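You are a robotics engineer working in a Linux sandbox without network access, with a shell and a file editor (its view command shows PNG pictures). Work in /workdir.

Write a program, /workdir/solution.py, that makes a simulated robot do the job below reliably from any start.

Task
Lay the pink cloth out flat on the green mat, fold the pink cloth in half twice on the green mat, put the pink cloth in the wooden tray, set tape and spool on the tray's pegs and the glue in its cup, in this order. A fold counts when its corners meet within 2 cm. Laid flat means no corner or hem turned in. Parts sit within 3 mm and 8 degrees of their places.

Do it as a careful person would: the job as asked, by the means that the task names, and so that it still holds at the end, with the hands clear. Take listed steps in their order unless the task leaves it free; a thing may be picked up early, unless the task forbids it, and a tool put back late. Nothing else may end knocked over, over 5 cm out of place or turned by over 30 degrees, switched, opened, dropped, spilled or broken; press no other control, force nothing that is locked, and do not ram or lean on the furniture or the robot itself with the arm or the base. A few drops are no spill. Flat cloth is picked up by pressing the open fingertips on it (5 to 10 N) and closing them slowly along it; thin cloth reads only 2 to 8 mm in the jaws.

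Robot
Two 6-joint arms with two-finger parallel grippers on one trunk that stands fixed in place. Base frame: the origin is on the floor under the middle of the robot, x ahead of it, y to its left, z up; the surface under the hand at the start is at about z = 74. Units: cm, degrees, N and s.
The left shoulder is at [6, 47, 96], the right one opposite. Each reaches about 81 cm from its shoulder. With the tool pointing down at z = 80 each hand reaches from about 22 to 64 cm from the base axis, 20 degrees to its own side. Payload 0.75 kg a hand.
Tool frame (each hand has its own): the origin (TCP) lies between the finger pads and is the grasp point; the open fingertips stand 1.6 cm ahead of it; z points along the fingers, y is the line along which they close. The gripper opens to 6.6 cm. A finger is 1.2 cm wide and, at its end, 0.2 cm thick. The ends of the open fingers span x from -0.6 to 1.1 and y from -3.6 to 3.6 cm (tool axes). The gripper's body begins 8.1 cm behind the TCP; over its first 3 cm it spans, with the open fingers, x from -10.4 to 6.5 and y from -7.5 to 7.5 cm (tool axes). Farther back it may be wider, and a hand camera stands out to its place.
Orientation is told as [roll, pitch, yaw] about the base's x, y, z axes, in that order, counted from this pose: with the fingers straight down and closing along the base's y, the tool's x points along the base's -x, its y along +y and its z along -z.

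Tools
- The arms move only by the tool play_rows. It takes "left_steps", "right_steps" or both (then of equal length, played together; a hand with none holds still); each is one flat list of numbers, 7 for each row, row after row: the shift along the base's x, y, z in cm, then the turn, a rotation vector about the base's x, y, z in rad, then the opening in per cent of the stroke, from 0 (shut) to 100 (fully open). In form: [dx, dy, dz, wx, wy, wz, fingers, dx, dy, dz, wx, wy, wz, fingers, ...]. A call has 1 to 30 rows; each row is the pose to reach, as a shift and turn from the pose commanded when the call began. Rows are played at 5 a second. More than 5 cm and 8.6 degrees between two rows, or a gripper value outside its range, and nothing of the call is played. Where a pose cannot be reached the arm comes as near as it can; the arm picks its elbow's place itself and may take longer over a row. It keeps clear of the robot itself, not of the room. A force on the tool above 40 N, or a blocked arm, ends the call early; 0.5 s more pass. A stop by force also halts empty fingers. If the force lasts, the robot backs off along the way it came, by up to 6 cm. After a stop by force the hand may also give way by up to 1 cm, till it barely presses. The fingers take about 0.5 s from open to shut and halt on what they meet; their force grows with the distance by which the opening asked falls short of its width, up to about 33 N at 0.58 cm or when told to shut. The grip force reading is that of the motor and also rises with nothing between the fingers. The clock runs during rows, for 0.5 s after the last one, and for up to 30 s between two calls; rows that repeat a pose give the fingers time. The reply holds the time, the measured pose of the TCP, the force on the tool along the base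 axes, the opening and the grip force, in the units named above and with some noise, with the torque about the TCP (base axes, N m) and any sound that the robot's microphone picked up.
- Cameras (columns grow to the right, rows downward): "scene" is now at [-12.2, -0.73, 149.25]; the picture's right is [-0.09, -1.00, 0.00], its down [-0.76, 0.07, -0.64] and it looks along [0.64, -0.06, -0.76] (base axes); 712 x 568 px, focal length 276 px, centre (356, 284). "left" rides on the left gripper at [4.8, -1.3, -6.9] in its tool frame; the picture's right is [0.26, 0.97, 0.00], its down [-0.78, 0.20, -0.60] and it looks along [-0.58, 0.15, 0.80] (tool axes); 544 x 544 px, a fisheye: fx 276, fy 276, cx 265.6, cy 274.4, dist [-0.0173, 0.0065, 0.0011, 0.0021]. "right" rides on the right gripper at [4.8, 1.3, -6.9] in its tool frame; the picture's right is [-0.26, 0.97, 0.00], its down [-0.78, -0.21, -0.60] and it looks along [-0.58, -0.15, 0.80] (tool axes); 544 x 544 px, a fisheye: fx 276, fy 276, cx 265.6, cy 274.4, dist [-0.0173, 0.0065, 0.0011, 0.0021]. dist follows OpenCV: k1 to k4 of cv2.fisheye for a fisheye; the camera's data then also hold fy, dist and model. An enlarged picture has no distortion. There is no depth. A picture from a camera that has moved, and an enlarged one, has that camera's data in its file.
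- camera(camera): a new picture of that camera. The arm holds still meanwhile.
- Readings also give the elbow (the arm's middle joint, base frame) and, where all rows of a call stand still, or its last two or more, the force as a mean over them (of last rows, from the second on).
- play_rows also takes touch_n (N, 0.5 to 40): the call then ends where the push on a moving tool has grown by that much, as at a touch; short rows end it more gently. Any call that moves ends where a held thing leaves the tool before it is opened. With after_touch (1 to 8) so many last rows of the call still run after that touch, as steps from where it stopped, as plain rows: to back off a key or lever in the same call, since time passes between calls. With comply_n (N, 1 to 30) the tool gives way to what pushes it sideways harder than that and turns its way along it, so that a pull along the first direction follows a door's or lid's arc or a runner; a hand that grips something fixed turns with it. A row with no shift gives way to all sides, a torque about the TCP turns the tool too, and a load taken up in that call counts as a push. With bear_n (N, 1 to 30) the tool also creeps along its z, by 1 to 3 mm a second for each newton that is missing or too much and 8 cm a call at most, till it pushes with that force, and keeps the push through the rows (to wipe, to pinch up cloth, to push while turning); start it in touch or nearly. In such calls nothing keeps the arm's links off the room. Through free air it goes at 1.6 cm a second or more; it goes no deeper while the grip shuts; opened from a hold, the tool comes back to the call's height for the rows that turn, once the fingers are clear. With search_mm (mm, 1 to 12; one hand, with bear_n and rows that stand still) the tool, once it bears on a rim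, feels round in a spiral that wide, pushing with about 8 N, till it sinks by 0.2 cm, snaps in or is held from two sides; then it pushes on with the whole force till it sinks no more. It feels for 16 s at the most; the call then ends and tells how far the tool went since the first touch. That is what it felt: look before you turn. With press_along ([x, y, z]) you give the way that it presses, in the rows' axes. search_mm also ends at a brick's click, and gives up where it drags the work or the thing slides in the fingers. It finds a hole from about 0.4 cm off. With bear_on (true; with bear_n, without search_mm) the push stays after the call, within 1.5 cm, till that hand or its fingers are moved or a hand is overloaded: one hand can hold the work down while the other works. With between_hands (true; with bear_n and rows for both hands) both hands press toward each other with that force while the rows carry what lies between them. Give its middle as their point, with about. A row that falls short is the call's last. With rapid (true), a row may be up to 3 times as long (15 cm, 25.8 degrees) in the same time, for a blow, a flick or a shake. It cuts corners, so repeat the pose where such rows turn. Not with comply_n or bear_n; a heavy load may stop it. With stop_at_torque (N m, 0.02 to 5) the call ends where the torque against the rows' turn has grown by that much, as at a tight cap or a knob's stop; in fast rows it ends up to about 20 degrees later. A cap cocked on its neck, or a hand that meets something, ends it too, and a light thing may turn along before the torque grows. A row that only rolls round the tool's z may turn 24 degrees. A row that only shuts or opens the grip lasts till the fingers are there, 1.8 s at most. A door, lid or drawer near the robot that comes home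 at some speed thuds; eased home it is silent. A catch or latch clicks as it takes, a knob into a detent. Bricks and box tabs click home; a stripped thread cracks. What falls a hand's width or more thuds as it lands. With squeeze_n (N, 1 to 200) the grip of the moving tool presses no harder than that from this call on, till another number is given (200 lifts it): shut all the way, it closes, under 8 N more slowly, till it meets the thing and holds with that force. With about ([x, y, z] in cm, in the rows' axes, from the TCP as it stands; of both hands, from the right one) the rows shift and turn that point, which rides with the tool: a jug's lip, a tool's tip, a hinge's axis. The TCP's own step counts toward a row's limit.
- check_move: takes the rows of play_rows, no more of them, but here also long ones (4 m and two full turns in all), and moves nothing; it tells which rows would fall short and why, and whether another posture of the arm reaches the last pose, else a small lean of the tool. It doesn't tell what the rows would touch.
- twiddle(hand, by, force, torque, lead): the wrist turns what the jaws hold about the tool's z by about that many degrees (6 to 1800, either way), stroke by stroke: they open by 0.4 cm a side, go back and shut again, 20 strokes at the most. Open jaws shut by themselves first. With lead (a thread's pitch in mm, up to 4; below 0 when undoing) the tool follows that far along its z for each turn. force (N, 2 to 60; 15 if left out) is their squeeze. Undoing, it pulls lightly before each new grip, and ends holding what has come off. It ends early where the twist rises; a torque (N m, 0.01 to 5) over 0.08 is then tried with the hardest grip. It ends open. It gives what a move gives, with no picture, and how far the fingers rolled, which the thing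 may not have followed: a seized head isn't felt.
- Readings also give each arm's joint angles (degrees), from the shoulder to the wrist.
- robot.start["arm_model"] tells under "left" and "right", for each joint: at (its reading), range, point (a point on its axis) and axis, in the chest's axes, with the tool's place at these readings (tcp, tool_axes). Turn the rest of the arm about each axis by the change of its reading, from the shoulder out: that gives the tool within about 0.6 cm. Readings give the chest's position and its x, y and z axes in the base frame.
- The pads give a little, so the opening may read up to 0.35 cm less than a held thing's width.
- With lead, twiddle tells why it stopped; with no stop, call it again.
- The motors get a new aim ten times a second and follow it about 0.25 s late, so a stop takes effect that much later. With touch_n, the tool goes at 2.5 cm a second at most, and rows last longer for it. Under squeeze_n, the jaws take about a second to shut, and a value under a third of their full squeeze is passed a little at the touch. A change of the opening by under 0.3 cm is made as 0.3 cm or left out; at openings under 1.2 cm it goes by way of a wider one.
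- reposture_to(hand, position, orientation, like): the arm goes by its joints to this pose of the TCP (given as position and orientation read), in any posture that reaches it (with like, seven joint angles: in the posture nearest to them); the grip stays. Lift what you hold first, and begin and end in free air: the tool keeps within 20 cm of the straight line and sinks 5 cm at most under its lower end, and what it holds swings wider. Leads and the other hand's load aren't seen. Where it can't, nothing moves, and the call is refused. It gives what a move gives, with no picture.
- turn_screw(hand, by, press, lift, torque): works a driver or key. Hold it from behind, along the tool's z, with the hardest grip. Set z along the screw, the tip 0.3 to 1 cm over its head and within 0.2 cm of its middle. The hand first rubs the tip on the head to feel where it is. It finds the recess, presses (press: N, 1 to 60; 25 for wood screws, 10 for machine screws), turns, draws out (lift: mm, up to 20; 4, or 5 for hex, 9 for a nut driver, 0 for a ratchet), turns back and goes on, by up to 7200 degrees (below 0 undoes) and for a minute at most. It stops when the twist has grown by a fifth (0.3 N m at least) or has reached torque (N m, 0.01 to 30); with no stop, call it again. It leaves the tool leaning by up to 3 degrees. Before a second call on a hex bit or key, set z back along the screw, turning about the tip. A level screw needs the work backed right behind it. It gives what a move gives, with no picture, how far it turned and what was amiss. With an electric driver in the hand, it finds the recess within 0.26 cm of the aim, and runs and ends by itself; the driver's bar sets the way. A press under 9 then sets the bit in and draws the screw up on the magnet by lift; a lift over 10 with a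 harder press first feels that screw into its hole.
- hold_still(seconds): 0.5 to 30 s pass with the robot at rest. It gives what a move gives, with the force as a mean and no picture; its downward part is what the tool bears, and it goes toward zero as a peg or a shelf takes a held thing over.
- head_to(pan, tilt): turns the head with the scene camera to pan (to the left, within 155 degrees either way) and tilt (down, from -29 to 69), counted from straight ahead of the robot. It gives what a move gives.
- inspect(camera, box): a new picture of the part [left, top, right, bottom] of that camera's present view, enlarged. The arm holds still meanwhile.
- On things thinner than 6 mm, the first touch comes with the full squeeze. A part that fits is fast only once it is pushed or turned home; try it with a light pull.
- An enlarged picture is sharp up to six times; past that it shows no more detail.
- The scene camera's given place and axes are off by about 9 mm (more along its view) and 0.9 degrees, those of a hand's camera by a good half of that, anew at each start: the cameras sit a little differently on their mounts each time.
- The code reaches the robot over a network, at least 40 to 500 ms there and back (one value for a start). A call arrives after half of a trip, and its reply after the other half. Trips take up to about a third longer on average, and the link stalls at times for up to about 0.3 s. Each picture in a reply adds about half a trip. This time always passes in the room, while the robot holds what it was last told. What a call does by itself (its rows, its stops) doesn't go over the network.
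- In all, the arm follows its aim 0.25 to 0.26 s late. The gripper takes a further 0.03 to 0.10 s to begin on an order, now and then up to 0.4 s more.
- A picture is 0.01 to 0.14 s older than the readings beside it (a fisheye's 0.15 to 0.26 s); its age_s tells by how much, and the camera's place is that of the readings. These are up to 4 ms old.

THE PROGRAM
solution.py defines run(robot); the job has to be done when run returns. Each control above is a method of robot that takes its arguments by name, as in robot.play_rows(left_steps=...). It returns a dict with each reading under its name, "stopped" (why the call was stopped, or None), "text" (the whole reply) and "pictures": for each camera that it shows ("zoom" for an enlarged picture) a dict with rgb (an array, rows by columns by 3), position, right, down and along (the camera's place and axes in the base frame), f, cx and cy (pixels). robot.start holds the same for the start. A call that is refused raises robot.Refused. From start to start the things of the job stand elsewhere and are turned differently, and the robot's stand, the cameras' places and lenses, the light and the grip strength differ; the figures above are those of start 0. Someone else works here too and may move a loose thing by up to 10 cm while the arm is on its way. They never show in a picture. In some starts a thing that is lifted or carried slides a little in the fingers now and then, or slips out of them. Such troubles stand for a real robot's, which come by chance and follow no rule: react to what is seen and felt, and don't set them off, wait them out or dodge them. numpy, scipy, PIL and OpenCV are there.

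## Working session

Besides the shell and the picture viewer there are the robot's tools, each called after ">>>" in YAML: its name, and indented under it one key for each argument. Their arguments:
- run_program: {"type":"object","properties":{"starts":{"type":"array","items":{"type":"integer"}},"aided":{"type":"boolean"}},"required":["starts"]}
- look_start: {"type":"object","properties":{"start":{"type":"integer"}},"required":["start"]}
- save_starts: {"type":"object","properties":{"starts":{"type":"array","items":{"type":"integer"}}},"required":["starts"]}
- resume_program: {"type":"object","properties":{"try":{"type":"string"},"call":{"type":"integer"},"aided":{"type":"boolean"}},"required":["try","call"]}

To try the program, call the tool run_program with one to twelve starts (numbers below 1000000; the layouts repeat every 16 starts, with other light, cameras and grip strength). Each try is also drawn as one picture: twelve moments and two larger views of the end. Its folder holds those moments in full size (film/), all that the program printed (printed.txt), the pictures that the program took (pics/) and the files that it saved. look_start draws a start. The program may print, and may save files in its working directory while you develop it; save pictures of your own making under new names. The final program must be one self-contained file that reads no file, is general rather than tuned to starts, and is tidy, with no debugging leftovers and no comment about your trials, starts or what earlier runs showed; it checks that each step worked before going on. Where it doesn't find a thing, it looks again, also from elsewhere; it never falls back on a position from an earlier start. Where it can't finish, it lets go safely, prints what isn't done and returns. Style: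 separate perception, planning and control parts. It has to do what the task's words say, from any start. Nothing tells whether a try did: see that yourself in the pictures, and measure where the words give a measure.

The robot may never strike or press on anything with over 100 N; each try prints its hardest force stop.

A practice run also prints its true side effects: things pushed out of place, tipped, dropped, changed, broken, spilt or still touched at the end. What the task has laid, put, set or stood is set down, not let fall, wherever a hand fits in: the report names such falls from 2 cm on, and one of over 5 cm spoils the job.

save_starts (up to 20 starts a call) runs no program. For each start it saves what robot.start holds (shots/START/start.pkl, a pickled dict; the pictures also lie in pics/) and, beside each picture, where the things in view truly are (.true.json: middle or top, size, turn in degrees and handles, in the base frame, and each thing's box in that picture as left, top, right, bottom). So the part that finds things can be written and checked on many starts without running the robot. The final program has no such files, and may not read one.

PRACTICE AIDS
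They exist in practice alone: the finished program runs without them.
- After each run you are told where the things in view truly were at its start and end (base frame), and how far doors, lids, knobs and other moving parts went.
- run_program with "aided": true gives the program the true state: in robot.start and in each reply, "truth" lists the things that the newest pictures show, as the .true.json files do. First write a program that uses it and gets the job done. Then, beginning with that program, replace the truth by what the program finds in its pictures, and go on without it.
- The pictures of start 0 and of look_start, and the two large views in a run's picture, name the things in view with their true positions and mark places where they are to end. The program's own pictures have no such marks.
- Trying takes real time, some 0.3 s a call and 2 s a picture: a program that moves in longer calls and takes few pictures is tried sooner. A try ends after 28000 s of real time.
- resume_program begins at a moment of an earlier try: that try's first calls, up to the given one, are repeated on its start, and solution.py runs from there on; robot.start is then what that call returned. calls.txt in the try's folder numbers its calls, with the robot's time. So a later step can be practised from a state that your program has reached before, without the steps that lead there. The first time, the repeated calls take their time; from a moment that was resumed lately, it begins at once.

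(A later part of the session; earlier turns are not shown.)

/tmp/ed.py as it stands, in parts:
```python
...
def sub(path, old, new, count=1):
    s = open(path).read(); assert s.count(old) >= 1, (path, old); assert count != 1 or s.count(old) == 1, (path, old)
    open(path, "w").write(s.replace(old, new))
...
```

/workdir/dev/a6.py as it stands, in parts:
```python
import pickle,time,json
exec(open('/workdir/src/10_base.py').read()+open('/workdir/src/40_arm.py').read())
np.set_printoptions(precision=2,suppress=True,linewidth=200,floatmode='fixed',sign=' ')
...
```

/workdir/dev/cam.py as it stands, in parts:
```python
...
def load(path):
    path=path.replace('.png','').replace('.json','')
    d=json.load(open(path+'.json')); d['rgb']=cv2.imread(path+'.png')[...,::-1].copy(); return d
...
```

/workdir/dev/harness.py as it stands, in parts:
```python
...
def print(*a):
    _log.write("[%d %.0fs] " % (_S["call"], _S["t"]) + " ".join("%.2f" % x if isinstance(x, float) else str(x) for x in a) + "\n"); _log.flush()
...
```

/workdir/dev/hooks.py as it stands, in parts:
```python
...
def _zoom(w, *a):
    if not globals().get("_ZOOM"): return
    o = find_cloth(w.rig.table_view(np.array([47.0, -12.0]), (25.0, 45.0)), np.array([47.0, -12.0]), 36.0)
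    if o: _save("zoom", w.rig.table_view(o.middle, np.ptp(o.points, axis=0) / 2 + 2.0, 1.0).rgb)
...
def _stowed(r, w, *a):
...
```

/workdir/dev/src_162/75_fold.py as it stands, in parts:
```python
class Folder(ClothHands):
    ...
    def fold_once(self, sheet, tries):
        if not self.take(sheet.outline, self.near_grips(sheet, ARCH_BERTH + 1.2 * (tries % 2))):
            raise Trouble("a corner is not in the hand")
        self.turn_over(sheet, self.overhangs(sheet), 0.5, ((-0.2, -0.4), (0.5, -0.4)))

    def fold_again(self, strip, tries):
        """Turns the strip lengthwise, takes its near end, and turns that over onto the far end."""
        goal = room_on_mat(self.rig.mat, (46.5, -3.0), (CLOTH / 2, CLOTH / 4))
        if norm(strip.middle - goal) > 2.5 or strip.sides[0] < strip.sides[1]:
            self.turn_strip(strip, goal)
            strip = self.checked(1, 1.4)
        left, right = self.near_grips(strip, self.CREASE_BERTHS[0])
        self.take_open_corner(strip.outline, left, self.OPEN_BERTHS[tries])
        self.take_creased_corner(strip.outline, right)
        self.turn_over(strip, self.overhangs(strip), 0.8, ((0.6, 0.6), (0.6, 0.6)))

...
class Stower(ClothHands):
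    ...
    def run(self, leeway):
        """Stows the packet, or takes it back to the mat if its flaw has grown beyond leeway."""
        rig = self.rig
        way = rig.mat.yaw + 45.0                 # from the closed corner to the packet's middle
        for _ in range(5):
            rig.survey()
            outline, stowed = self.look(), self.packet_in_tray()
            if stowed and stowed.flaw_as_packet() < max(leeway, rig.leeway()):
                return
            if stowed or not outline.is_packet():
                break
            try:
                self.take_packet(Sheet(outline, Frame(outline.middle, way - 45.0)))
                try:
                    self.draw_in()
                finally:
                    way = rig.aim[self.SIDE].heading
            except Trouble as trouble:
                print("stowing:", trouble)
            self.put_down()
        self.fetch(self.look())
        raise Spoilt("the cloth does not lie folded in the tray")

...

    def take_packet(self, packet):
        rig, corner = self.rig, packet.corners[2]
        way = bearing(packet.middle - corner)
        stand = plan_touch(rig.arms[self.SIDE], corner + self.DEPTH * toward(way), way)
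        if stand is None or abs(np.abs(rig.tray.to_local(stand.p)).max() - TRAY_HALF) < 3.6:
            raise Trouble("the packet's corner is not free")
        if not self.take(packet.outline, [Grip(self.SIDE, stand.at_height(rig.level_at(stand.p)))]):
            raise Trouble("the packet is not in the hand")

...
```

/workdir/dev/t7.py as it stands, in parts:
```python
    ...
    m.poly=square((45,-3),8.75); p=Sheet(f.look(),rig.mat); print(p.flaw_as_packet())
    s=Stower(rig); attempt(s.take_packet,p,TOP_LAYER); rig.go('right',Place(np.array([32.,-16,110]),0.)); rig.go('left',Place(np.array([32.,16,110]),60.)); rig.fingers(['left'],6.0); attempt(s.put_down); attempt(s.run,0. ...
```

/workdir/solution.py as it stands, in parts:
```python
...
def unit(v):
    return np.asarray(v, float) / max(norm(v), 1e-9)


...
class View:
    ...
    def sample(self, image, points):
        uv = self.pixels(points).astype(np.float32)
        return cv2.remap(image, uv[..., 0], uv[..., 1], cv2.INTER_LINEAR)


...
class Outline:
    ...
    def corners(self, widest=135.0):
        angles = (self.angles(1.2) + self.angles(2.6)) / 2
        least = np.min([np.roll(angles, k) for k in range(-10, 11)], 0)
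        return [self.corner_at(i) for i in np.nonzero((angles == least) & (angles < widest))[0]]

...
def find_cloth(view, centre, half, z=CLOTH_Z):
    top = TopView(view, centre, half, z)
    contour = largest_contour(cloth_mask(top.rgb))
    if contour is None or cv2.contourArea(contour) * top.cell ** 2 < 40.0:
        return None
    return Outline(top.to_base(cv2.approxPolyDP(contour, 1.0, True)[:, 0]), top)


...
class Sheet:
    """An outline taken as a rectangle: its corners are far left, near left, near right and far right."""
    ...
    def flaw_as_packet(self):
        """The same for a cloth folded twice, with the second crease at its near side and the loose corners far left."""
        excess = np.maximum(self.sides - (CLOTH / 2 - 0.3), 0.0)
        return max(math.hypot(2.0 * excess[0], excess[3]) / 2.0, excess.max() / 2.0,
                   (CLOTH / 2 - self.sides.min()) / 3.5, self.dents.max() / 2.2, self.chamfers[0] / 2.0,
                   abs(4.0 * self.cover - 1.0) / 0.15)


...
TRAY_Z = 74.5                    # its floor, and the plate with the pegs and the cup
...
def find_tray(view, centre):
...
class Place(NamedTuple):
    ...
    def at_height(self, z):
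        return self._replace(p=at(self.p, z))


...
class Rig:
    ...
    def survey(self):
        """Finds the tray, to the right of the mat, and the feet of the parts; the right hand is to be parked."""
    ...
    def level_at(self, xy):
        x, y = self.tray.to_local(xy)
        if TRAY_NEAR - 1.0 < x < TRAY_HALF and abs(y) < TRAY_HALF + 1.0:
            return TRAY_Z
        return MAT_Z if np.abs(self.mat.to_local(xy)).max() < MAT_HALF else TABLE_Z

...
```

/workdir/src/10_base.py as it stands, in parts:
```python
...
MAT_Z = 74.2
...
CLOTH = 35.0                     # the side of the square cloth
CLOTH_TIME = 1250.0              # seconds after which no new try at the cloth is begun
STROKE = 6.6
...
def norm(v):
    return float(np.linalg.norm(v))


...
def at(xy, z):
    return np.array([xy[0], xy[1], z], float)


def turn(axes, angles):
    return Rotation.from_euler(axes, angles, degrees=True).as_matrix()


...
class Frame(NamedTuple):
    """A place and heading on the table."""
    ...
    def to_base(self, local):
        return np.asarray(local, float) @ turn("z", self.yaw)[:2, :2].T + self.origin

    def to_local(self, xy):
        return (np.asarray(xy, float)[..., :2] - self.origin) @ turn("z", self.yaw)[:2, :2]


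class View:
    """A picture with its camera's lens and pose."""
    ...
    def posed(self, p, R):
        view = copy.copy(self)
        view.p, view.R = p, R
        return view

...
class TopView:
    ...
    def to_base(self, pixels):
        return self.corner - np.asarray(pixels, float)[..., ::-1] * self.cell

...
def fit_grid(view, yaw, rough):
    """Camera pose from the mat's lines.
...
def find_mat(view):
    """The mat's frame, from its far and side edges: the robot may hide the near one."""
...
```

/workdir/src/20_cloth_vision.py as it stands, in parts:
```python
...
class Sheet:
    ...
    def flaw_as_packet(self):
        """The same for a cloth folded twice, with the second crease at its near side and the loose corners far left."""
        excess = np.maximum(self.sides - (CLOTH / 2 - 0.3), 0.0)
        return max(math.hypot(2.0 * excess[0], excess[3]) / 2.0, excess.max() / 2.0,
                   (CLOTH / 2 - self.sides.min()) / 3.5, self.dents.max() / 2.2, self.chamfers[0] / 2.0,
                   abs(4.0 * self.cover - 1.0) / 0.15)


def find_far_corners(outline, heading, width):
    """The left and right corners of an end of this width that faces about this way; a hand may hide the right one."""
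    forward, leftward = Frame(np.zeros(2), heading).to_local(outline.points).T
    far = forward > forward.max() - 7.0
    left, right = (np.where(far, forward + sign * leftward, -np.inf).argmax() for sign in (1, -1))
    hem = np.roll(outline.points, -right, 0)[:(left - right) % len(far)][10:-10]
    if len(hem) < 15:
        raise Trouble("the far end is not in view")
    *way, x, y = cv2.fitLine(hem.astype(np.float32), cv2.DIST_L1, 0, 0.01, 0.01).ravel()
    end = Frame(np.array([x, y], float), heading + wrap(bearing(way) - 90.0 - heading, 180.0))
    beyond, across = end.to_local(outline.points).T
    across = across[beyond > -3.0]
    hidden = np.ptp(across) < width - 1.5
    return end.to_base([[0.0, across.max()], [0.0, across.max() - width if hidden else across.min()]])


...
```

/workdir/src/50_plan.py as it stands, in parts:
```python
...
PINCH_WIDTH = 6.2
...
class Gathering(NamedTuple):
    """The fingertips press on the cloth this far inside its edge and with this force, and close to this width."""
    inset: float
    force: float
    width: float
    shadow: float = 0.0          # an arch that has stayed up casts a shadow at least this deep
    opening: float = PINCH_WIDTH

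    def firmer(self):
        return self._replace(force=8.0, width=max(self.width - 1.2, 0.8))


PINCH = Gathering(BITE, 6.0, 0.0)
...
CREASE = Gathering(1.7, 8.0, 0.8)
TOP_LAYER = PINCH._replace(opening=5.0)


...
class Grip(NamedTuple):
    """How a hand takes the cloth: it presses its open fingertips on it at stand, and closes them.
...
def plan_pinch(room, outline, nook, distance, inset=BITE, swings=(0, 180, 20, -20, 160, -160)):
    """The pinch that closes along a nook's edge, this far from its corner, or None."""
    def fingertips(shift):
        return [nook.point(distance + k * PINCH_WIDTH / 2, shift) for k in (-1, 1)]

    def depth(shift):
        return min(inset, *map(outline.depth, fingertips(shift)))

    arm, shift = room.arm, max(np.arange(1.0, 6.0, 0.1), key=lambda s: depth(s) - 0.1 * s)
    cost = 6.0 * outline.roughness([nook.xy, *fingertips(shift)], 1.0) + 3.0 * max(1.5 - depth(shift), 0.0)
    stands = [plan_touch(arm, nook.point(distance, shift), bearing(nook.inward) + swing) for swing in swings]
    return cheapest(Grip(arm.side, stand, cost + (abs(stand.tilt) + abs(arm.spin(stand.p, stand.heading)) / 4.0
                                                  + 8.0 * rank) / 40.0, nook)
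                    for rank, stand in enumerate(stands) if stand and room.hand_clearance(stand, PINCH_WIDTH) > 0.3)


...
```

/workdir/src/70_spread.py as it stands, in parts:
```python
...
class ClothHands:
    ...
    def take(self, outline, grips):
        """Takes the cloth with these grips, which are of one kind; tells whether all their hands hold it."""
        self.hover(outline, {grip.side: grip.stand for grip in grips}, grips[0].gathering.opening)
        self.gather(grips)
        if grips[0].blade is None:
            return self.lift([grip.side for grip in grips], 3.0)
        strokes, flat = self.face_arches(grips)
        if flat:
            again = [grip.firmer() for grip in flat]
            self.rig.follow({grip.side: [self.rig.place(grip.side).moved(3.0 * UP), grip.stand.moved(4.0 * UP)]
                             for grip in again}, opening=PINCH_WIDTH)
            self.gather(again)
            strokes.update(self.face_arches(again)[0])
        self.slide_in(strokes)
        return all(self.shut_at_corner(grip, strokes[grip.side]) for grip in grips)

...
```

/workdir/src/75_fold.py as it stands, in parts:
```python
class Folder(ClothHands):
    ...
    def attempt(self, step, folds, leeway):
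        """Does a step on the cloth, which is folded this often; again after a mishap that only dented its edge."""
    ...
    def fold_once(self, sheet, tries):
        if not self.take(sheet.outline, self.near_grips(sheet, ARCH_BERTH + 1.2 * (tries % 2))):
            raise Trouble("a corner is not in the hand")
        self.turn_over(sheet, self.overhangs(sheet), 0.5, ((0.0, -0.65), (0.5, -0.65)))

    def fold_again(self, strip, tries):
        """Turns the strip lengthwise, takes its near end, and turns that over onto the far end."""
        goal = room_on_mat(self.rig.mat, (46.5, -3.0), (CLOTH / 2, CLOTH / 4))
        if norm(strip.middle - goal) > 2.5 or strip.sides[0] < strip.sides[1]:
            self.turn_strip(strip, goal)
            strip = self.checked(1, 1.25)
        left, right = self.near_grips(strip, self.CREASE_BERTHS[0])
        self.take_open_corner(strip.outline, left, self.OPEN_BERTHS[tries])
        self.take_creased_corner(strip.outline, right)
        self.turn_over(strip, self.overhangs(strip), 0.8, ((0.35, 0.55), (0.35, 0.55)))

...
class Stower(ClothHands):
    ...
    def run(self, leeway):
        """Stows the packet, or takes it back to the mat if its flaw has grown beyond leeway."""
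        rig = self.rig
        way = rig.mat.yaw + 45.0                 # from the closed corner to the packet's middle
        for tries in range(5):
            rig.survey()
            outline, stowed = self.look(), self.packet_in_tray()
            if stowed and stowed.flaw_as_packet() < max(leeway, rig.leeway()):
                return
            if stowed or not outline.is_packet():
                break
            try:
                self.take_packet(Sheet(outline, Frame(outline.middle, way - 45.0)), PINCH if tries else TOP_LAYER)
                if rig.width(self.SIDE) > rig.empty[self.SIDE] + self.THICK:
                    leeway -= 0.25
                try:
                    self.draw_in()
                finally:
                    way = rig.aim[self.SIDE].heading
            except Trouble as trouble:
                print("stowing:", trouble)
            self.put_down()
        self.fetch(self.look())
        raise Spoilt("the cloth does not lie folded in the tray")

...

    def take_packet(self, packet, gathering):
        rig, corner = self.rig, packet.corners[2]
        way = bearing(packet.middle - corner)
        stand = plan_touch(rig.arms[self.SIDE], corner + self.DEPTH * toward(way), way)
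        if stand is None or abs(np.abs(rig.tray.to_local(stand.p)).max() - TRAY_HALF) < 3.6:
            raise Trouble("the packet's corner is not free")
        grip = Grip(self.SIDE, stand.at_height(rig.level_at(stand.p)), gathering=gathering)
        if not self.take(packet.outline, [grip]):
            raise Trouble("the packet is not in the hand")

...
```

View /tmp/m.png

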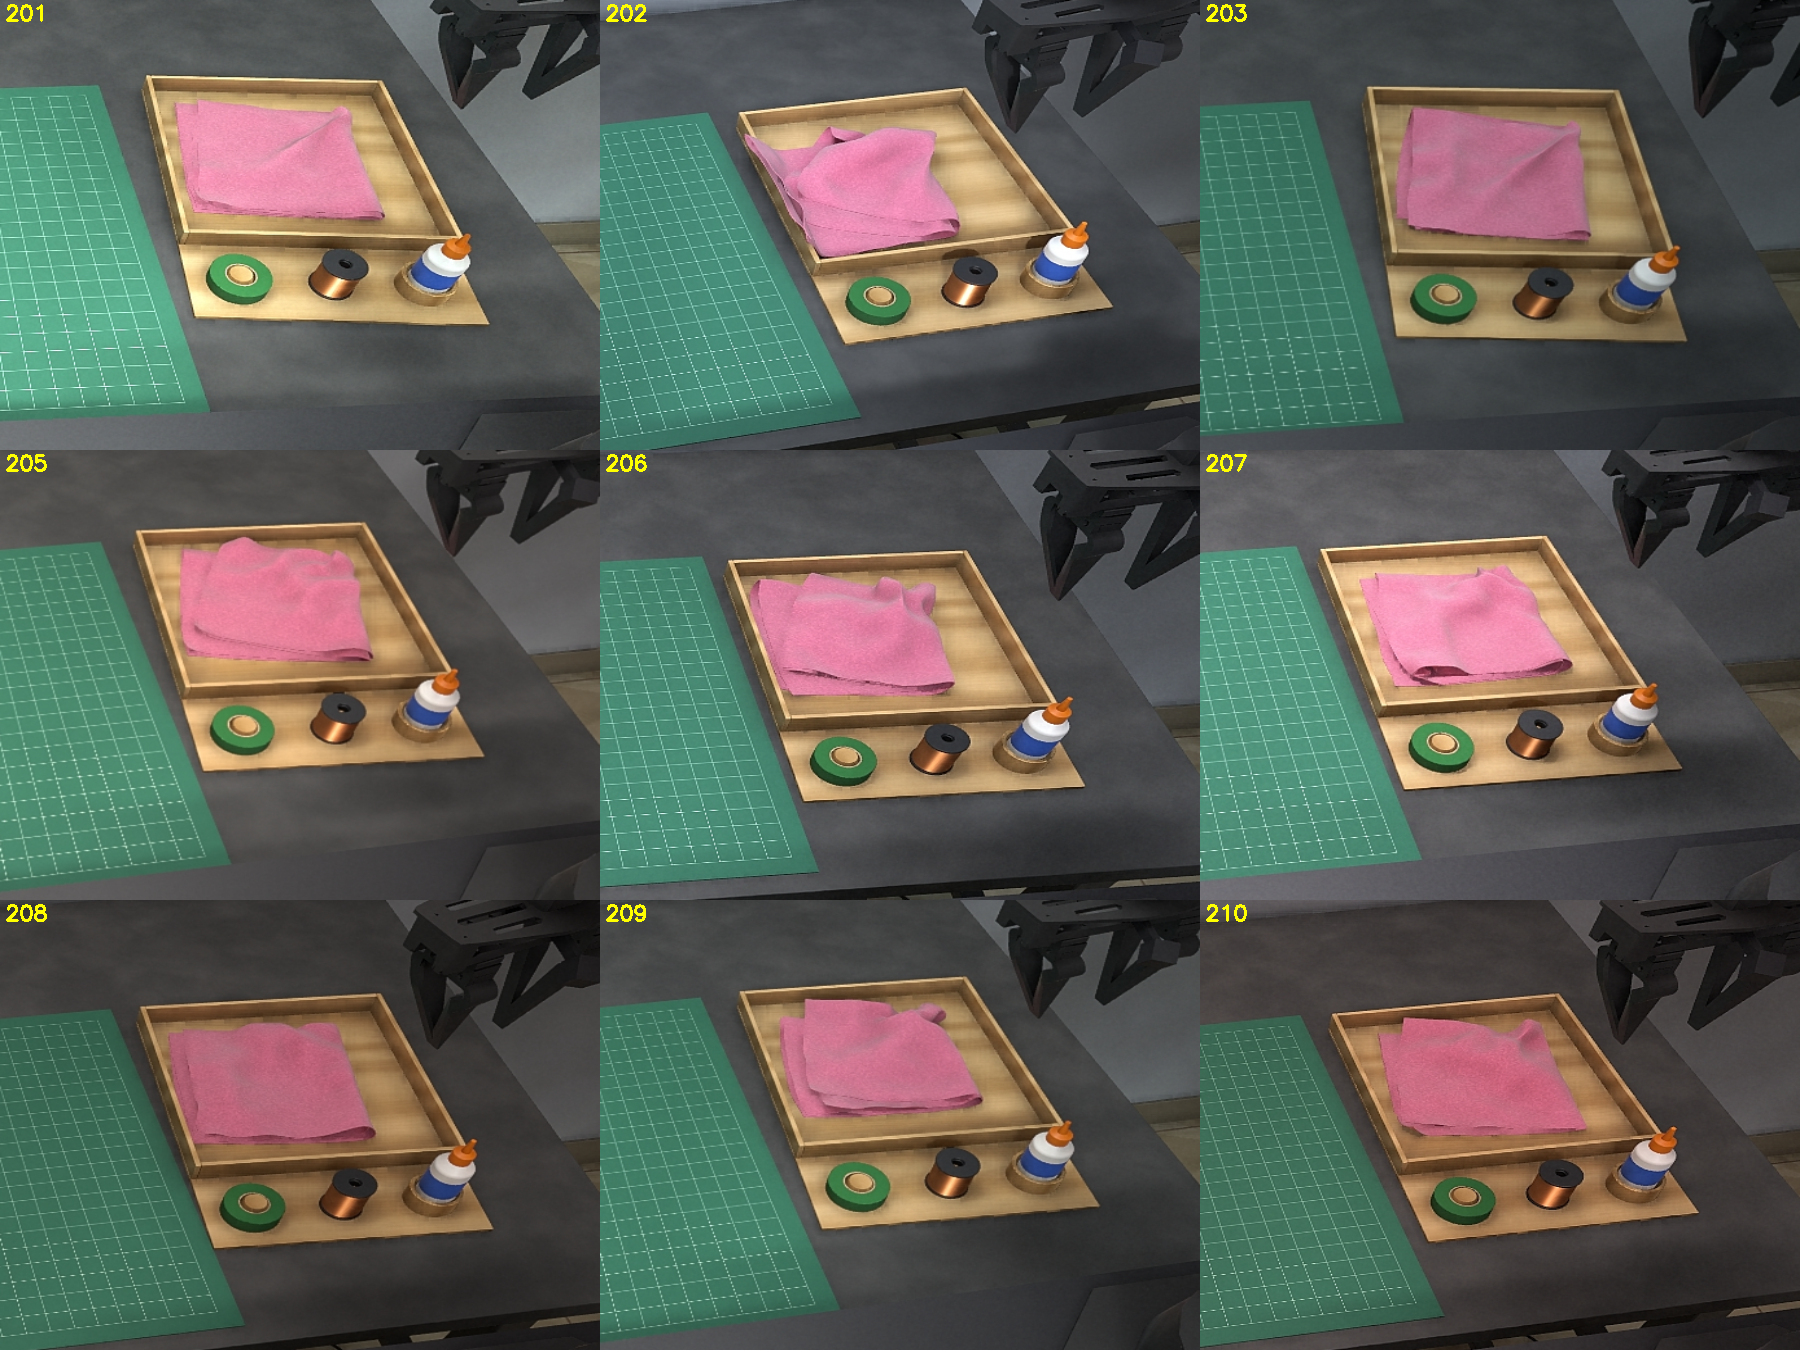

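```bash
cd /workdir; cat > /tmp/e8.py <<'EOF'
exec(open("/tmp/ed.py").read())
sub("src/50_plan.py","    opening: float = PINCH_WIDTH\n","")
sub("src/50_plan.py","TOP_LAYER = PINCH._replace(opening=5.0)\n","")
sub("src/70_spread.py","grips[0].gathering.opening)","PINCH_WIDTH)")
sub("src/75_fold.py",", PINCH if tries else TOP_LAYER)",")")
sub("src/75_fold.py","        for tries in range(5):\n            rig.survey()","        for _ in range(5):\n            rig.survey()")
sub("src/75_fold.py","def take_packet(self, packet, gathering):","def take_packet(self, packet):")
sub("src/75_fold.py","""        grip = Grip(self.SIDE, stand.at_height(rig.level_at(stand.p)), gathering=gathering)
        if not self.take(packet.outline, [grip]):""","""        if not self.take(packet.outline, [Grip(self.SIDE, stand.at_height(rig.level_at(stand.p)))]):""")
sub("src/75_fold.py","((0.35, 0.55), (0.35, 0.55))","((0.6, 0.6), (0.6, 0.6))")
sub("src/75_fold.py","((0.0, -0.65), (0.5, -0.65))","((-0.2, -0.4), (0.5, -0.4))")
sub("src/10_base.py","CLOTH_TIME = 1250.0 ","CLOTH_TIME = 6000.0 ")
sub("dev/t7.py","attempt(s.take_packet,p,TOP_LAYER)","attempt(s.take_packet,p)")
sub("dev/t7.py","attempt(s.take_packet,p,PINCH)","attempt(s.take_packet,p)")
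EOF
python3 /tmp/e8.py; cat src/*.py > solution.py
cat > /tmp/an6.py <<'EOF'
exec(open("/workdir/solution.py").read())
import glob,json,pickle
np.set_printoptions(precision=1,suppress=True,linewidth=200)
def pic(p):
    d=json.load(open(p[:-4]+".json")); d["rgb"]=cv2.imread(p)[...,::-1].copy(); return View(d)
S=[]
for s,g in {201:1.75,202:9.8,203:2.3,205:4.1,206:4.3,207:2.6,208:3.3,209:3.5,210:20}.items():
    num=lambda p:int(p.split("/")[-1].split("_")[0])
    z=sorted(glob.glob(f"runs/163_start{s}/pics/*_zoom.png"),key=num); scene=pic(sorted(glob.glob(f"runs/163_start{s}/pics/*_scene.png"),key=num)[1])
    mat=find_mat(scene); v=pic(z[0]).posed(scene.p,scene.R); mat=find_mat(v) or mat; R,ph,h=fit_grid(v,mat.yaw,rough=False); v=v.posed(at(v.p,MAT_Z+h),turn("z",mat.yaw)@R)
    mat=mat._replace(origin=(find_mat(v) or mat).origin); last=pic(z[-1]).posed(v.p,v.R); tray=find_tray(last,mat.to_base([0.,-38.]))
    S.append((str(s),g,last.__dict__,tuple(tray)))
for f in sorted(glob.glob("runs/16[12]_start*/k*_stowed.pkl")):
    d=pickle.load(open(f,"rb")); c=d["truth"]; S.append((f[5:16].replace("_start","/"),np.linalg.norm(c[:,None]-c,axis=2).max(),d["view"],d["tray"]))
pickle.dump(S,open("/tmp/S.pkl","wb"))
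for n,g,vd,t in sorted(S,key=lambda x:x[1]):
    v=View.__new__(View); v.__dict__.update(vd); tray=Frame(*t); o=find_cloth(v,tray.origin,22.0,TRAY_Z+.4); sh=Sheet(o,tray._replace(yaw=tray.yaw+90))
    print(n,"gap %.1f flaw %.2f"%(g,sh.flaw_as_packet()),sh.sides,sh.diagonals,sh.dents,sh.chamfers,"%.3f"%sh.cover,tray.to_local(sh.middle),"%.1f"%sh.extent)
EOF
timeout 100 python3 /tmp/an6.py; grep -n "class TopView" -A22 src/*.py | cut -d- -f3-
```

```text
162/32 gap 0.8 flaw 0.65 [17.7 17.3 16.9 18.1] [25.5 23.9] [0.1 0.1 0.8 0.2] [ 0.9  0.4 -0.6  0.4] 0.251 [ 0.9 -0.8] 11.1
162/40 gap 0.8 flaw 0.54 [17.6 18.3 17.5 17.1] [26.3 23.4] [0.1 0.1 0.6 0.1] [0.5 0.2 0.  0. ] 0.253 [1.  0.3] 11.0
162/34 gap 1.2 flaw 0.64 [17.6 17.5 17.5 18. ] [26.3 23.5] [0.  0.5 0.5 0.1] [ 1.3  0.1 -0.2  0.2] 0.253 [1.5 0.8] 12.5
162/38 gap 1.4 flaw 0.78 [17.9 16.7 16.7 18. ] [24.8 24.2] [0.1 0.2 0.2 0.2] [1.1 0.3 0.1 0.5] 0.244 [ 0.6 -0.1] 10.8
201 gap 1.8 flaw 0.73 [17.7 16.5 17.5 18.2] [24.4 25. ] [0.  0.  0.2 0.1] [ 0.4  0.3 -0.7  0.8] 0.250 [0.2 1.4] 10.5
161/16 gap 1.9 flaw 0.75 [17.6 15.8 16.3 18.5] [24.7 23.4] [0.1 0.1 0.3 0.1] [ 0.9  0.5 -0.9  0.6] 0.238 [0. 1.] 9.9
162/41 gap 1.9 flaw 0.70 [17.9 15.8 15.7 17.3] [24.2 22.8] [0.1 0.4 0.5 0.1] [ 1.1  0.3 -0.9  0.5] 0.227 [0.6 0.3] 10.0
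162/35 gap 2.0 flaw 1.68 [18.8 15.9 14.9 18. ] [25.2 22.4] [0.1 0.3 0.6 0.3] [ 1.7  0.2 -0.9  0.5] 0.234 [-0.   1.3] 10.9
203 gap 2.3 flaw 1.40 [17.9 17.1 16.7 19.7] [25.4 25. ] [0.1 0.2 0.3 0.3] [ 1.9  0.3 -0.1  0.7] 0.253 [0.6 1.3] 10.9
161/21 gap 2.4 flaw 0.99 [18.1 17.  15.  17.7] [25.2 22.5] [0.2 0.2 0.1 0.2] [ 2.   0.6 -0.7 -0.2] 0.231 [1.6 1. ] 11.7
162/42 gap 2.5 flaw 1.60 [18.7 16.8 14.2 18.2] [24.6 23.3] [0.2 0.2 0.7 0.1] [ 2.   1.  -0.9  0.2] 0.236 [ 1.2 -0. ] 11.6
162/37 gap 2.5 flaw 0.77 [17.9 16.8 16.5 17.8] [24.8 24. ] [0.1 0.6 0.4 0.2] [ 0.9  0.5 -0.8  0.5] 0.242 [0.5 0.9] 10.3
207 gap 2.6 flaw 0.73 [17.8 16.5 17.  17.9] [25.  23.9] [0.1 0.3 0.3 0.2] [0.7 0.8 0.8 0.6] 0.242 [-0.3  0.8] 9.8
161/23 gap 2.8 flaw 0.52 [17.7 16.6 16.9 17.6] [24.2 24.4] [0.  0.7 0.3 0.1] [ 0.5  0.6 -0.1  0.4] 0.241 [-0.1 -0.1] 9.5
208 gap 3.3 flaw 1.02 [17.2 19.2 17.6 17.8] [26.1 24.7] [0.1 0.1 0.8 0.2] [0.6 0.7 0.5 0.7] 0.259 [0.6 2.2] 11.1
209 gap 3.5 flaw 1.90 [18.6 16.5 16.9 19.8] [25.2 25.4] [0.2 0.4 1.8 0.2] [ 1.2  0.9 -0.7  3. ] 0.257 [1.3 1.2] 12.0
205 gap 4.1 flaw 1.03 [17.8 18.8 18.1 18.9] [27.2 24.8] [0.1 0.3 1.6 0.1] [0.8 0.4 1.4 1.2] 0.266 [1.3 0.5] 12.4
206 gap 4.3 flaw 0.87 [16.  17.8 18.4 18.9] [24.6 25.5] [0.1 0.3 1.1 0.3] [ 0.8  0.9 -0.1  1.7] 0.256 [0.9 2.5] 11.5
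162/42 gap 4.5 flaw 2.73 [19.6 17.2 16.  19.9] [26.  25.3] [0.1 0.6 1.2 1.1] [ 2.   0.5 -0.8  2. ] 0.262 [0.7 0.5] 11.1
161/18 gap 4.6 flaw 2.11 [18.1 17.1 17.  21. ] [26.4 25.3] [0.1 0.4 0.5 2.1] [1.3 1.  0.5 2.5] 0.259 [-0.   2.1] 11.0
162/45 gap 5.6 flaw 3.78 [20.8 17.  14.4 19.3] [25.3 24.8] [1.3 0.7 1.2 0.2] [ 2.5  1.8 -0.9  1. ] 0.254 [0.4 0. ] 10.6
202 gap 9.8 flaw 0.90 [14.3 18.6 18.  17.1] [25.8 22.1] [0.1 0.6 0.4 0.1] [ 0.6  0.6  1.2 -0.1] 0.243 [-1.2  3.5] 12.4
210 gap 20.0 flaw 1.67 [17.8 17.  17.4 20.3] [24.8 26.3] [0.2 0.2 1.6 0.2] [ 2.   0.5 -0.1  2.7] 0.264 [0.8 0.5] 12.4
src/10_base.py:149:class TopView:
    """A square of one level, redrawn from above: far is up and left is left."""

    def __init__(self, view, centre, half, z, cell=0.1):
        self.corner, self.cell = np.asarray(centre[:2], float) + half, cell
        steps = np.arange(int(2 * half / cell)) * cell
        x, y = np.meshgrid(self.corner[0] - steps, self.corner[1] - steps, indexing="ij")
        self.points = np.stack([x, y, np.full_like(x, z)], -1)
        self.rgb = view.sample(view.rgb, self.points)

    def to_base(self, pixels):
        return self.corner - np.asarray(pixels, float)[..., ::-1] * self.cell

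    def to_pixels(self, xy):
        return ((self.corner - np.asarray(xy, float)[..., :2]) / self.cell)[..., ::-1]


# ======================================================================== perception: mat and fingers

def colour_mask(rgb, hues, saturation, value, blur=1.0):
    """Pixels with a hue (0 to 180, may wrap round) in this range and enough colour and light."""
    h, s, v = cv2.split(cv2.cvtColor(cv2.GaussianBlur(rgb, (0, 0), blur), cv2.COLOR_RGB2HSV))
    within = (h.astype(int) - hues[0]) % 180 <= (hues[1] - hues[0]) % 180
```

```bash
cd /workdir; cat > /tmp/an7.py <<'EOF'
exec(open("/workdir/solution.py").read())
import pickle
np.set_printoptions(precision=2,suppress=True,linewidth=200)
ims=[]
for n,g,vd,t in sorted(pickle.load(open("/tmp/S.pkl","rb")),key=lambda x:x[1]):
    v=View.__new__(View); v.__dict__.update(vd); tray=Frame(*t); o=find_cloth(v,tray.origin,22.0,TRAY_Z+.4); sh=Sheet(o,tray._replace(yaw=tray.yaw+90))
    out=[]; row=[]
    for k in (0,3):
        inward=sh.inwards[k]; along=unit(sh.middles[k]-sh.corners[0])
        pts=sh.corners[0]+np.arange(-0.5,9.0,.05)[:,None,None]*along+np.arange(-0.5,6.0,.05)[:,None]*inward
        rgb=v.sample(v.rgb,np.concatenate([pts,np.full(pts.shape[:2]+(1,),TRAY_Z+.4)],-1))
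        red=cv2.GaussianBlur(rgb.astype(np.float32).sum(2),(0,0),1.5)
        dark=cv2.morphologyEx(red,cv2.MORPH_BLACKHAT,np.ones((1,21),np.uint8))/np.median(red)
        m=dark[70:]  # 3 to 9 cm along
        deep=[np.percentile(m[:,int((d+.5)/.05):].max(1),50) for d in (0.5,1.0,1.5,2.0,2.5)]
        out.append(np.array(deep)); row.append(rgb.astype(np.uint8))
    print(n,"gap %.1f flaw %.2f"%(g,sh.flaw_as_packet()),*out)
    im=np.ascontiguousarray(np.hstack(row)[...,::-1]); cv2.putText(im,"%s %.1f"%(n,g),(3,180),0,.5,(0,0,0),1); ims.append(im)
ims.append(ims[0]*0)
cv2.imwrite("/tmp/m.png",np.vstack([np.hstack(ims[i:i+6]) for i in range(0,24,6)]))
EOF
timeout 60 python3 /tmp/an7.py
```

```text
162/32 gap 0.8 flaw 0.65 [0.04 0.04 0.04 0.04 0.04] [0.05 0.04 0.04 0.04 0.03]
162/40 gap 0.8 flaw 0.54 [0.04 0.04 0.03 0.03 0.03] [0.06 0.04 0.04 0.04 0.04]
162/34 gap 1.2 flaw 0.64 [0.31 0.03 0.03 0.03 0.03] [0.18 0.18 0.03 0.03 0.03]
162/38 gap 1.4 flaw 0.78 [0.03 0.03 0.03 0.03 0.03] [0.13 0.13 0.03 0.03 0.03]
201 gap 1.8 flaw 0.73 [0.06 0.04 0.04 0.04 0.04] [0.05 0.05 0.04 0.03 0.03]
161/16 gap 1.9 flaw 0.75 [0.4  0.4  0.02 0.02 0.02] [0.27 0.18 0.03 0.03 0.03]
162/41 gap 1.9 flaw 0.70 [0.33 0.32 0.03 0.03 0.03] [0.03 0.03 0.03 0.03 0.03]
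162/35 gap 2.0 flaw 1.68 [0.04 0.04 0.03 0.03 0.03] [0.13 0.13 0.08 0.04 0.04]
203 gap 2.3 flaw 1.40 [0.04 0.03 0.03 0.03 0.03] [0.06 0.06 0.03 0.03 0.03]
161/21 gap 2.4 flaw 0.99 [0.32 0.32 0.2  0.14 0.03] [0.03 0.03 0.03 0.03 0.03]
162/42 gap 2.5 flaw 1.60 [0.24 0.22 0.03 0.03 0.03] [0.03 0.03 0.03 0.03 0.03]
162/37 gap 2.5 flaw 0.77 [0.25 0.25 0.25 0.03 0.03] [0.26 0.26 0.03 0.03 0.03]
207 gap 2.6 flaw 0.73 [0.12 0.12 0.09 0.08 0.03] [0.16 0.16 0.03 0.03 0.02]
161/23 gap 2.8 flaw 0.52 [0.38 0.38 0.04 0.02 0.02] [0.09 0.03 0.03 0.02 0.02]
208 gap 3.3 flaw 1.02 [0.14 0.11 0.04 0.04 0.04] [0.08 0.08 0.05 0.04 0.04]
209 gap 3.5 flaw 1.90 [0.16 0.15 0.1  0.1  0.08] [0.12 0.12 0.12 0.09 0.04]
205 gap 4.1 flaw 1.03 [0.09 0.09 0.09 0.08 0.06] [0.05 0.05 0.04 0.03 0.03]
206 gap 4.3 flaw 0.87 [0.29 0.29 0.29 0.28 0.1 ] [0.08 0.04 0.04 0.04 0.04]
162/42 gap 4.5 flaw 2.73 [0.26 0.25 0.11 0.03 0.02] [0.1  0.09 0.09 0.02 0.02]
161/18 gap 4.6 flaw 2.11 [0.46 0.46 0.46 0.46 0.46] [0.04 0.03 0.03 0.03 0.03]
162/45 gap 5.6 flaw 3.78 [0.14 0.03 0.03 0.03 0.03] [0.12 0.12 0.12 0.12 0.09]
202 gap 9.8 flaw 0.90 [0.09 0.09 0.08 0.08 0.08] [0.25 0.09 0.05 0.05 0.05]
210 gap 20.0 flaw 1.67 [0.15 0.15 0.05 0.04 0.04] [0.05 0.04 0.04 0.04 0.04]
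```

View /tmp/m.png

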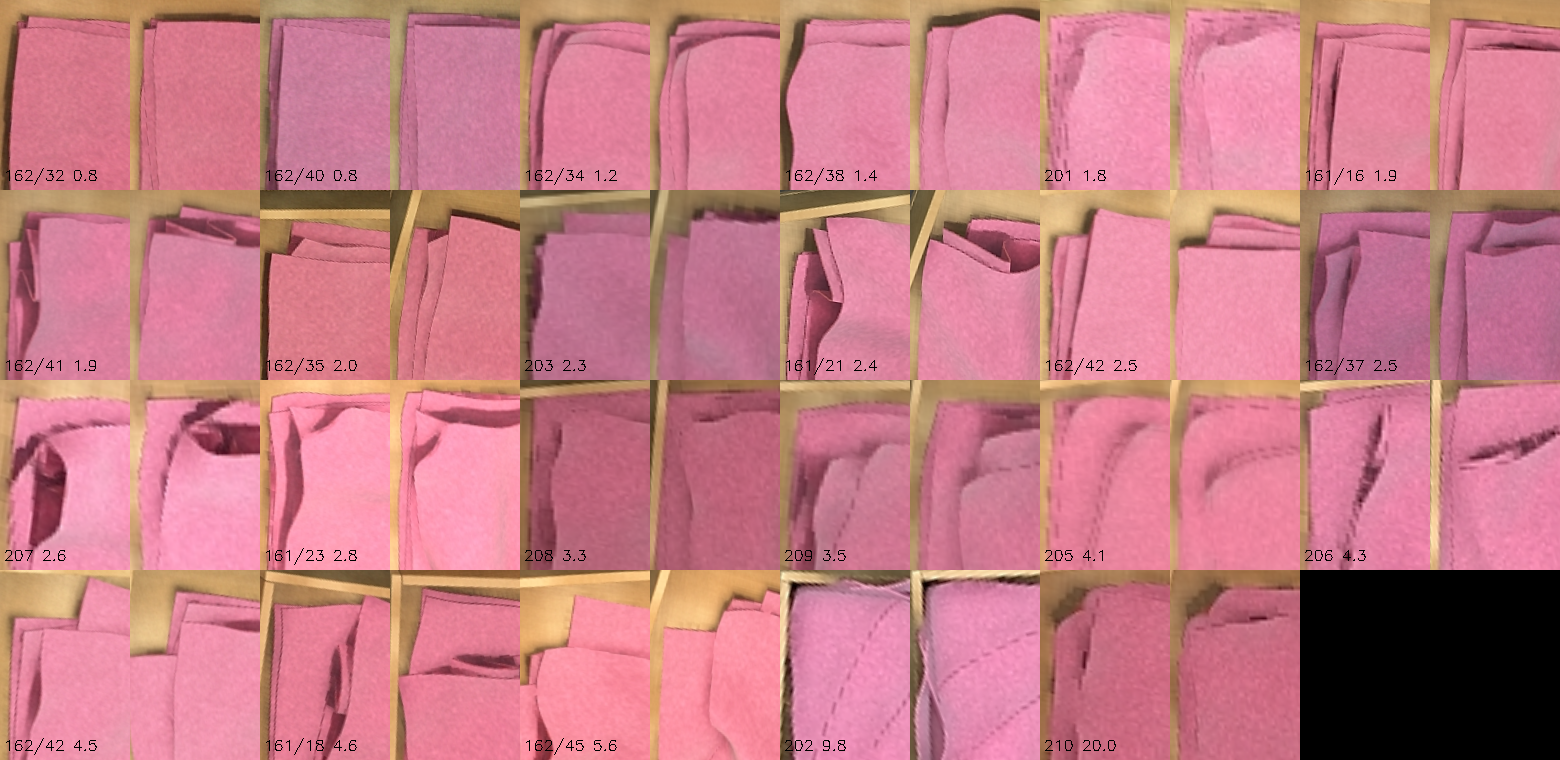

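```bash
cd /workdir; cat > /tmp/e9.py <<'EOF'
exec(open("/tmp/ed.py").read())
sub("src/20_cloth_vision.py",'''def find_far_corners(''','''def hem_inset(view, packet, z, contrast=0.09):
    """How far inside a packet's loose corner the hems of its upper layers show as dark lines."""
    depths = np.moveaxis(np.mgrid[0.0:6.0:0.05, 0.0:6.0:0.05], 0, -1)
    points = packet.corners[0] + depths @ packet.inwards[[0, 3]]
    rgb = view.sample(view.rgb, np.dstack([points, np.full(points.shape[:2], z)]))
    light = cv2.GaussianBlur(rgb.astype(np.float32).sum(2), (0, 0), 1.5)
    dark = cv2.morphologyEx(light, cv2.MORPH_BLACKHAT, np.ones((21, 21), np.uint8)) > contrast * np.median(light)
    insets = np.sort(depths.min(2)[dark])
    return insets[-30] if len(insets) >= 30 else 0.0


def find_far_corners(''')
sub("src/20_cloth_vision.py","""                   (CLOTH / 2 - self.sides.min()) / 3.5, self.dents.max() / 2.2, self.chamfers[0] / 2.0,
                   abs(""","""                   ((CLOTH / 2 - self.sides) / [1.5, 3.5, 3.5, 3.5]).max(), self.dents.max() / 2.2,
                   self.chamfers[0] / 2.0, abs(""")
EOF
python3 /tmp/e9.py; cat src/*.py > /tmp/cand.py; cat > /tmp/an8.py <<'EOF'
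exec(open("/tmp/cand.py").read())
import pickle
for n,g,vd,t in sorted(pickle.load(open("/tmp/S.pkl","rb")),key=lambda x:x[1]):
    v=View.__new__(View); v.__dict__.update(vd); tray=Frame(*t); o=find_cloth(v,tray.origin,22.0,TRAY_Z+.4); sh=Sheet(o,tray._replace(yaw=tray.yaw+90))
    print(n,"gap %.1f flaw %.2f"%(g,sh.flaw_as_packet()),["%.2f"%hem_inset(v,sh,TRAY_Z+.4,c) for c in (.06,.075,.09,.12)])
EOF
timeout 60 python3 /tmp/an8.py; sed -n '/^class Stower/,/def take_packet/p' src/75_fold.py | tail -42
```

```text
162/32 gap 0.8 flaw 0.65 ['1.20', '0.85', '0.70', '0.65']
162/40 gap 0.8 flaw 0.54 ['1.30', '0.75', '0.75', '0.75']
162/34 gap 1.2 flaw 0.64 ['2.10', '2.10', '2.10', '2.05']
162/38 gap 1.4 flaw 0.78 ['1.85', '1.85', '1.80', '1.80']
201 gap 1.8 flaw 0.73 ['1.70', '1.65', '1.60', '1.55']
161/16 gap 1.9 flaw 0.75 ['2.10', '2.10', '2.05', '2.05']
162/41 gap 1.9 flaw 0.70 ['2.35', '2.35', '2.35', '2.30']
162/35 gap 2.0 flaw 1.68 ['3.25', '3.20', '3.20', '3.15']
203 gap 2.3 flaw 1.40 ['1.65', '1.50', '1.40', '1.40']
161/21 gap 2.4 flaw 0.99 ['3.70', '3.65', '3.65', '3.60']
162/42 gap 2.5 flaw 1.60 ['2.60', '2.60', '2.60', '2.55']
162/37 gap 2.5 flaw 0.77 ['4.90', '2.75', '2.70', '2.70']
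207 gap 2.6 flaw 0.73 ['3.15', '3.10', '3.10', '3.05']
161/23 gap 2.8 flaw 0.52 ['2.05', '2.05', '2.05', '2.00']
208 gap 3.3 flaw 1.02 ['2.60', '1.55', '1.55', '1.55']
209 gap 3.5 flaw 1.90 ['4.10', '4.05', '4.00', '3.95']
205 gap 4.1 flaw 1.03 ['3.50', '3.45', '3.30', '2.90']
206 gap 4.3 flaw 1.00 ['3.40', '3.35', '3.35', '3.35']
162/42 gap 4.5 flaw 2.73 ['2.65', '2.65', '2.60', '2.50']
161/18 gap 4.6 flaw 2.11 ['4.90', '4.90', '4.90', '4.80']
162/45 gap 5.6 flaw 3.78 ['3.80', '3.80', '3.75', '3.70']
202 gap 9.8 flaw 2.11 ['3.40', '3.35', '3.10', '0.80']
210 gap 20.0 flaw 1.67 ['3.00', '2.10', '2.10', '2.05']
    SIDE = "right"
    DEPTH = 3.7                  # from the corner to the pinch
    HIGH = 4.6
    THICK = 0.26                 # a pinch that reads more has bunched several layers, which shifts them unseen
    # In the tray's frame: x, y, height and heading. The bend swings the trailing packet square to the tray.
    WAY_IN = ((-3.0, 12.0, HIGH, 95.0), (-4.0, -2.0, HIGH, 92.0), (-2.5, -5.5, HIGH, 100.0), (3.2, -6.4, 3.6, 125.0),
              (5.9, -6.5, 1.8, 135.0))

    def run(self, leeway):
        """Stows the packet, or takes it back to the mat if its flaw has grown beyond leeway."""
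        rig = self.rig
        way = rig.mat.yaw + 45.0                 # from the closed corner to the packet's middle
        for _ in range(5):
            rig.survey()
            outline, stowed = self.look(), self.packet_in_tray()
            if stowed and stowed.flaw_as_packet() < max(leeway, rig.leeway()):
                return
            if stowed or not outline.is_packet():
                break
            try:
                self.take_packet(Sheet(outline, Frame(outline.middle, way - 45.0)))
                if rig.width(self.SIDE) > rig.empty[self.SIDE] + self.THICK:
                    leeway -= 0.25
                try:
                    self.draw_in()
                finally:
                    way = rig.aim[self.SIDE].heading
            except Trouble as trouble:
                print("stowing:", trouble)
            self.put_down()
        self.fetch(self.look())
        raise Spoilt("the cloth does not lie folded in the tray")

    def packet_in_tray(self):
        """How the packet lies, which turns to the left on its way, if it is all within the tray; else None."""
        tray = self.rig.tray
        outline = find_cloth(self.rig.table_view(tray.origin, 22.0), tray.origin, 22.0, TRAY_Z + 0.4)
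        if outline and outline.is_packet() and np.abs(tray.to_local(outline.points)).max() < TRAY_HALF + 0.8:
            return Sheet(outline, tray._replace(yaw=tray.yaw + 90.0))
        return None

    def take_packet(self, packet):
```

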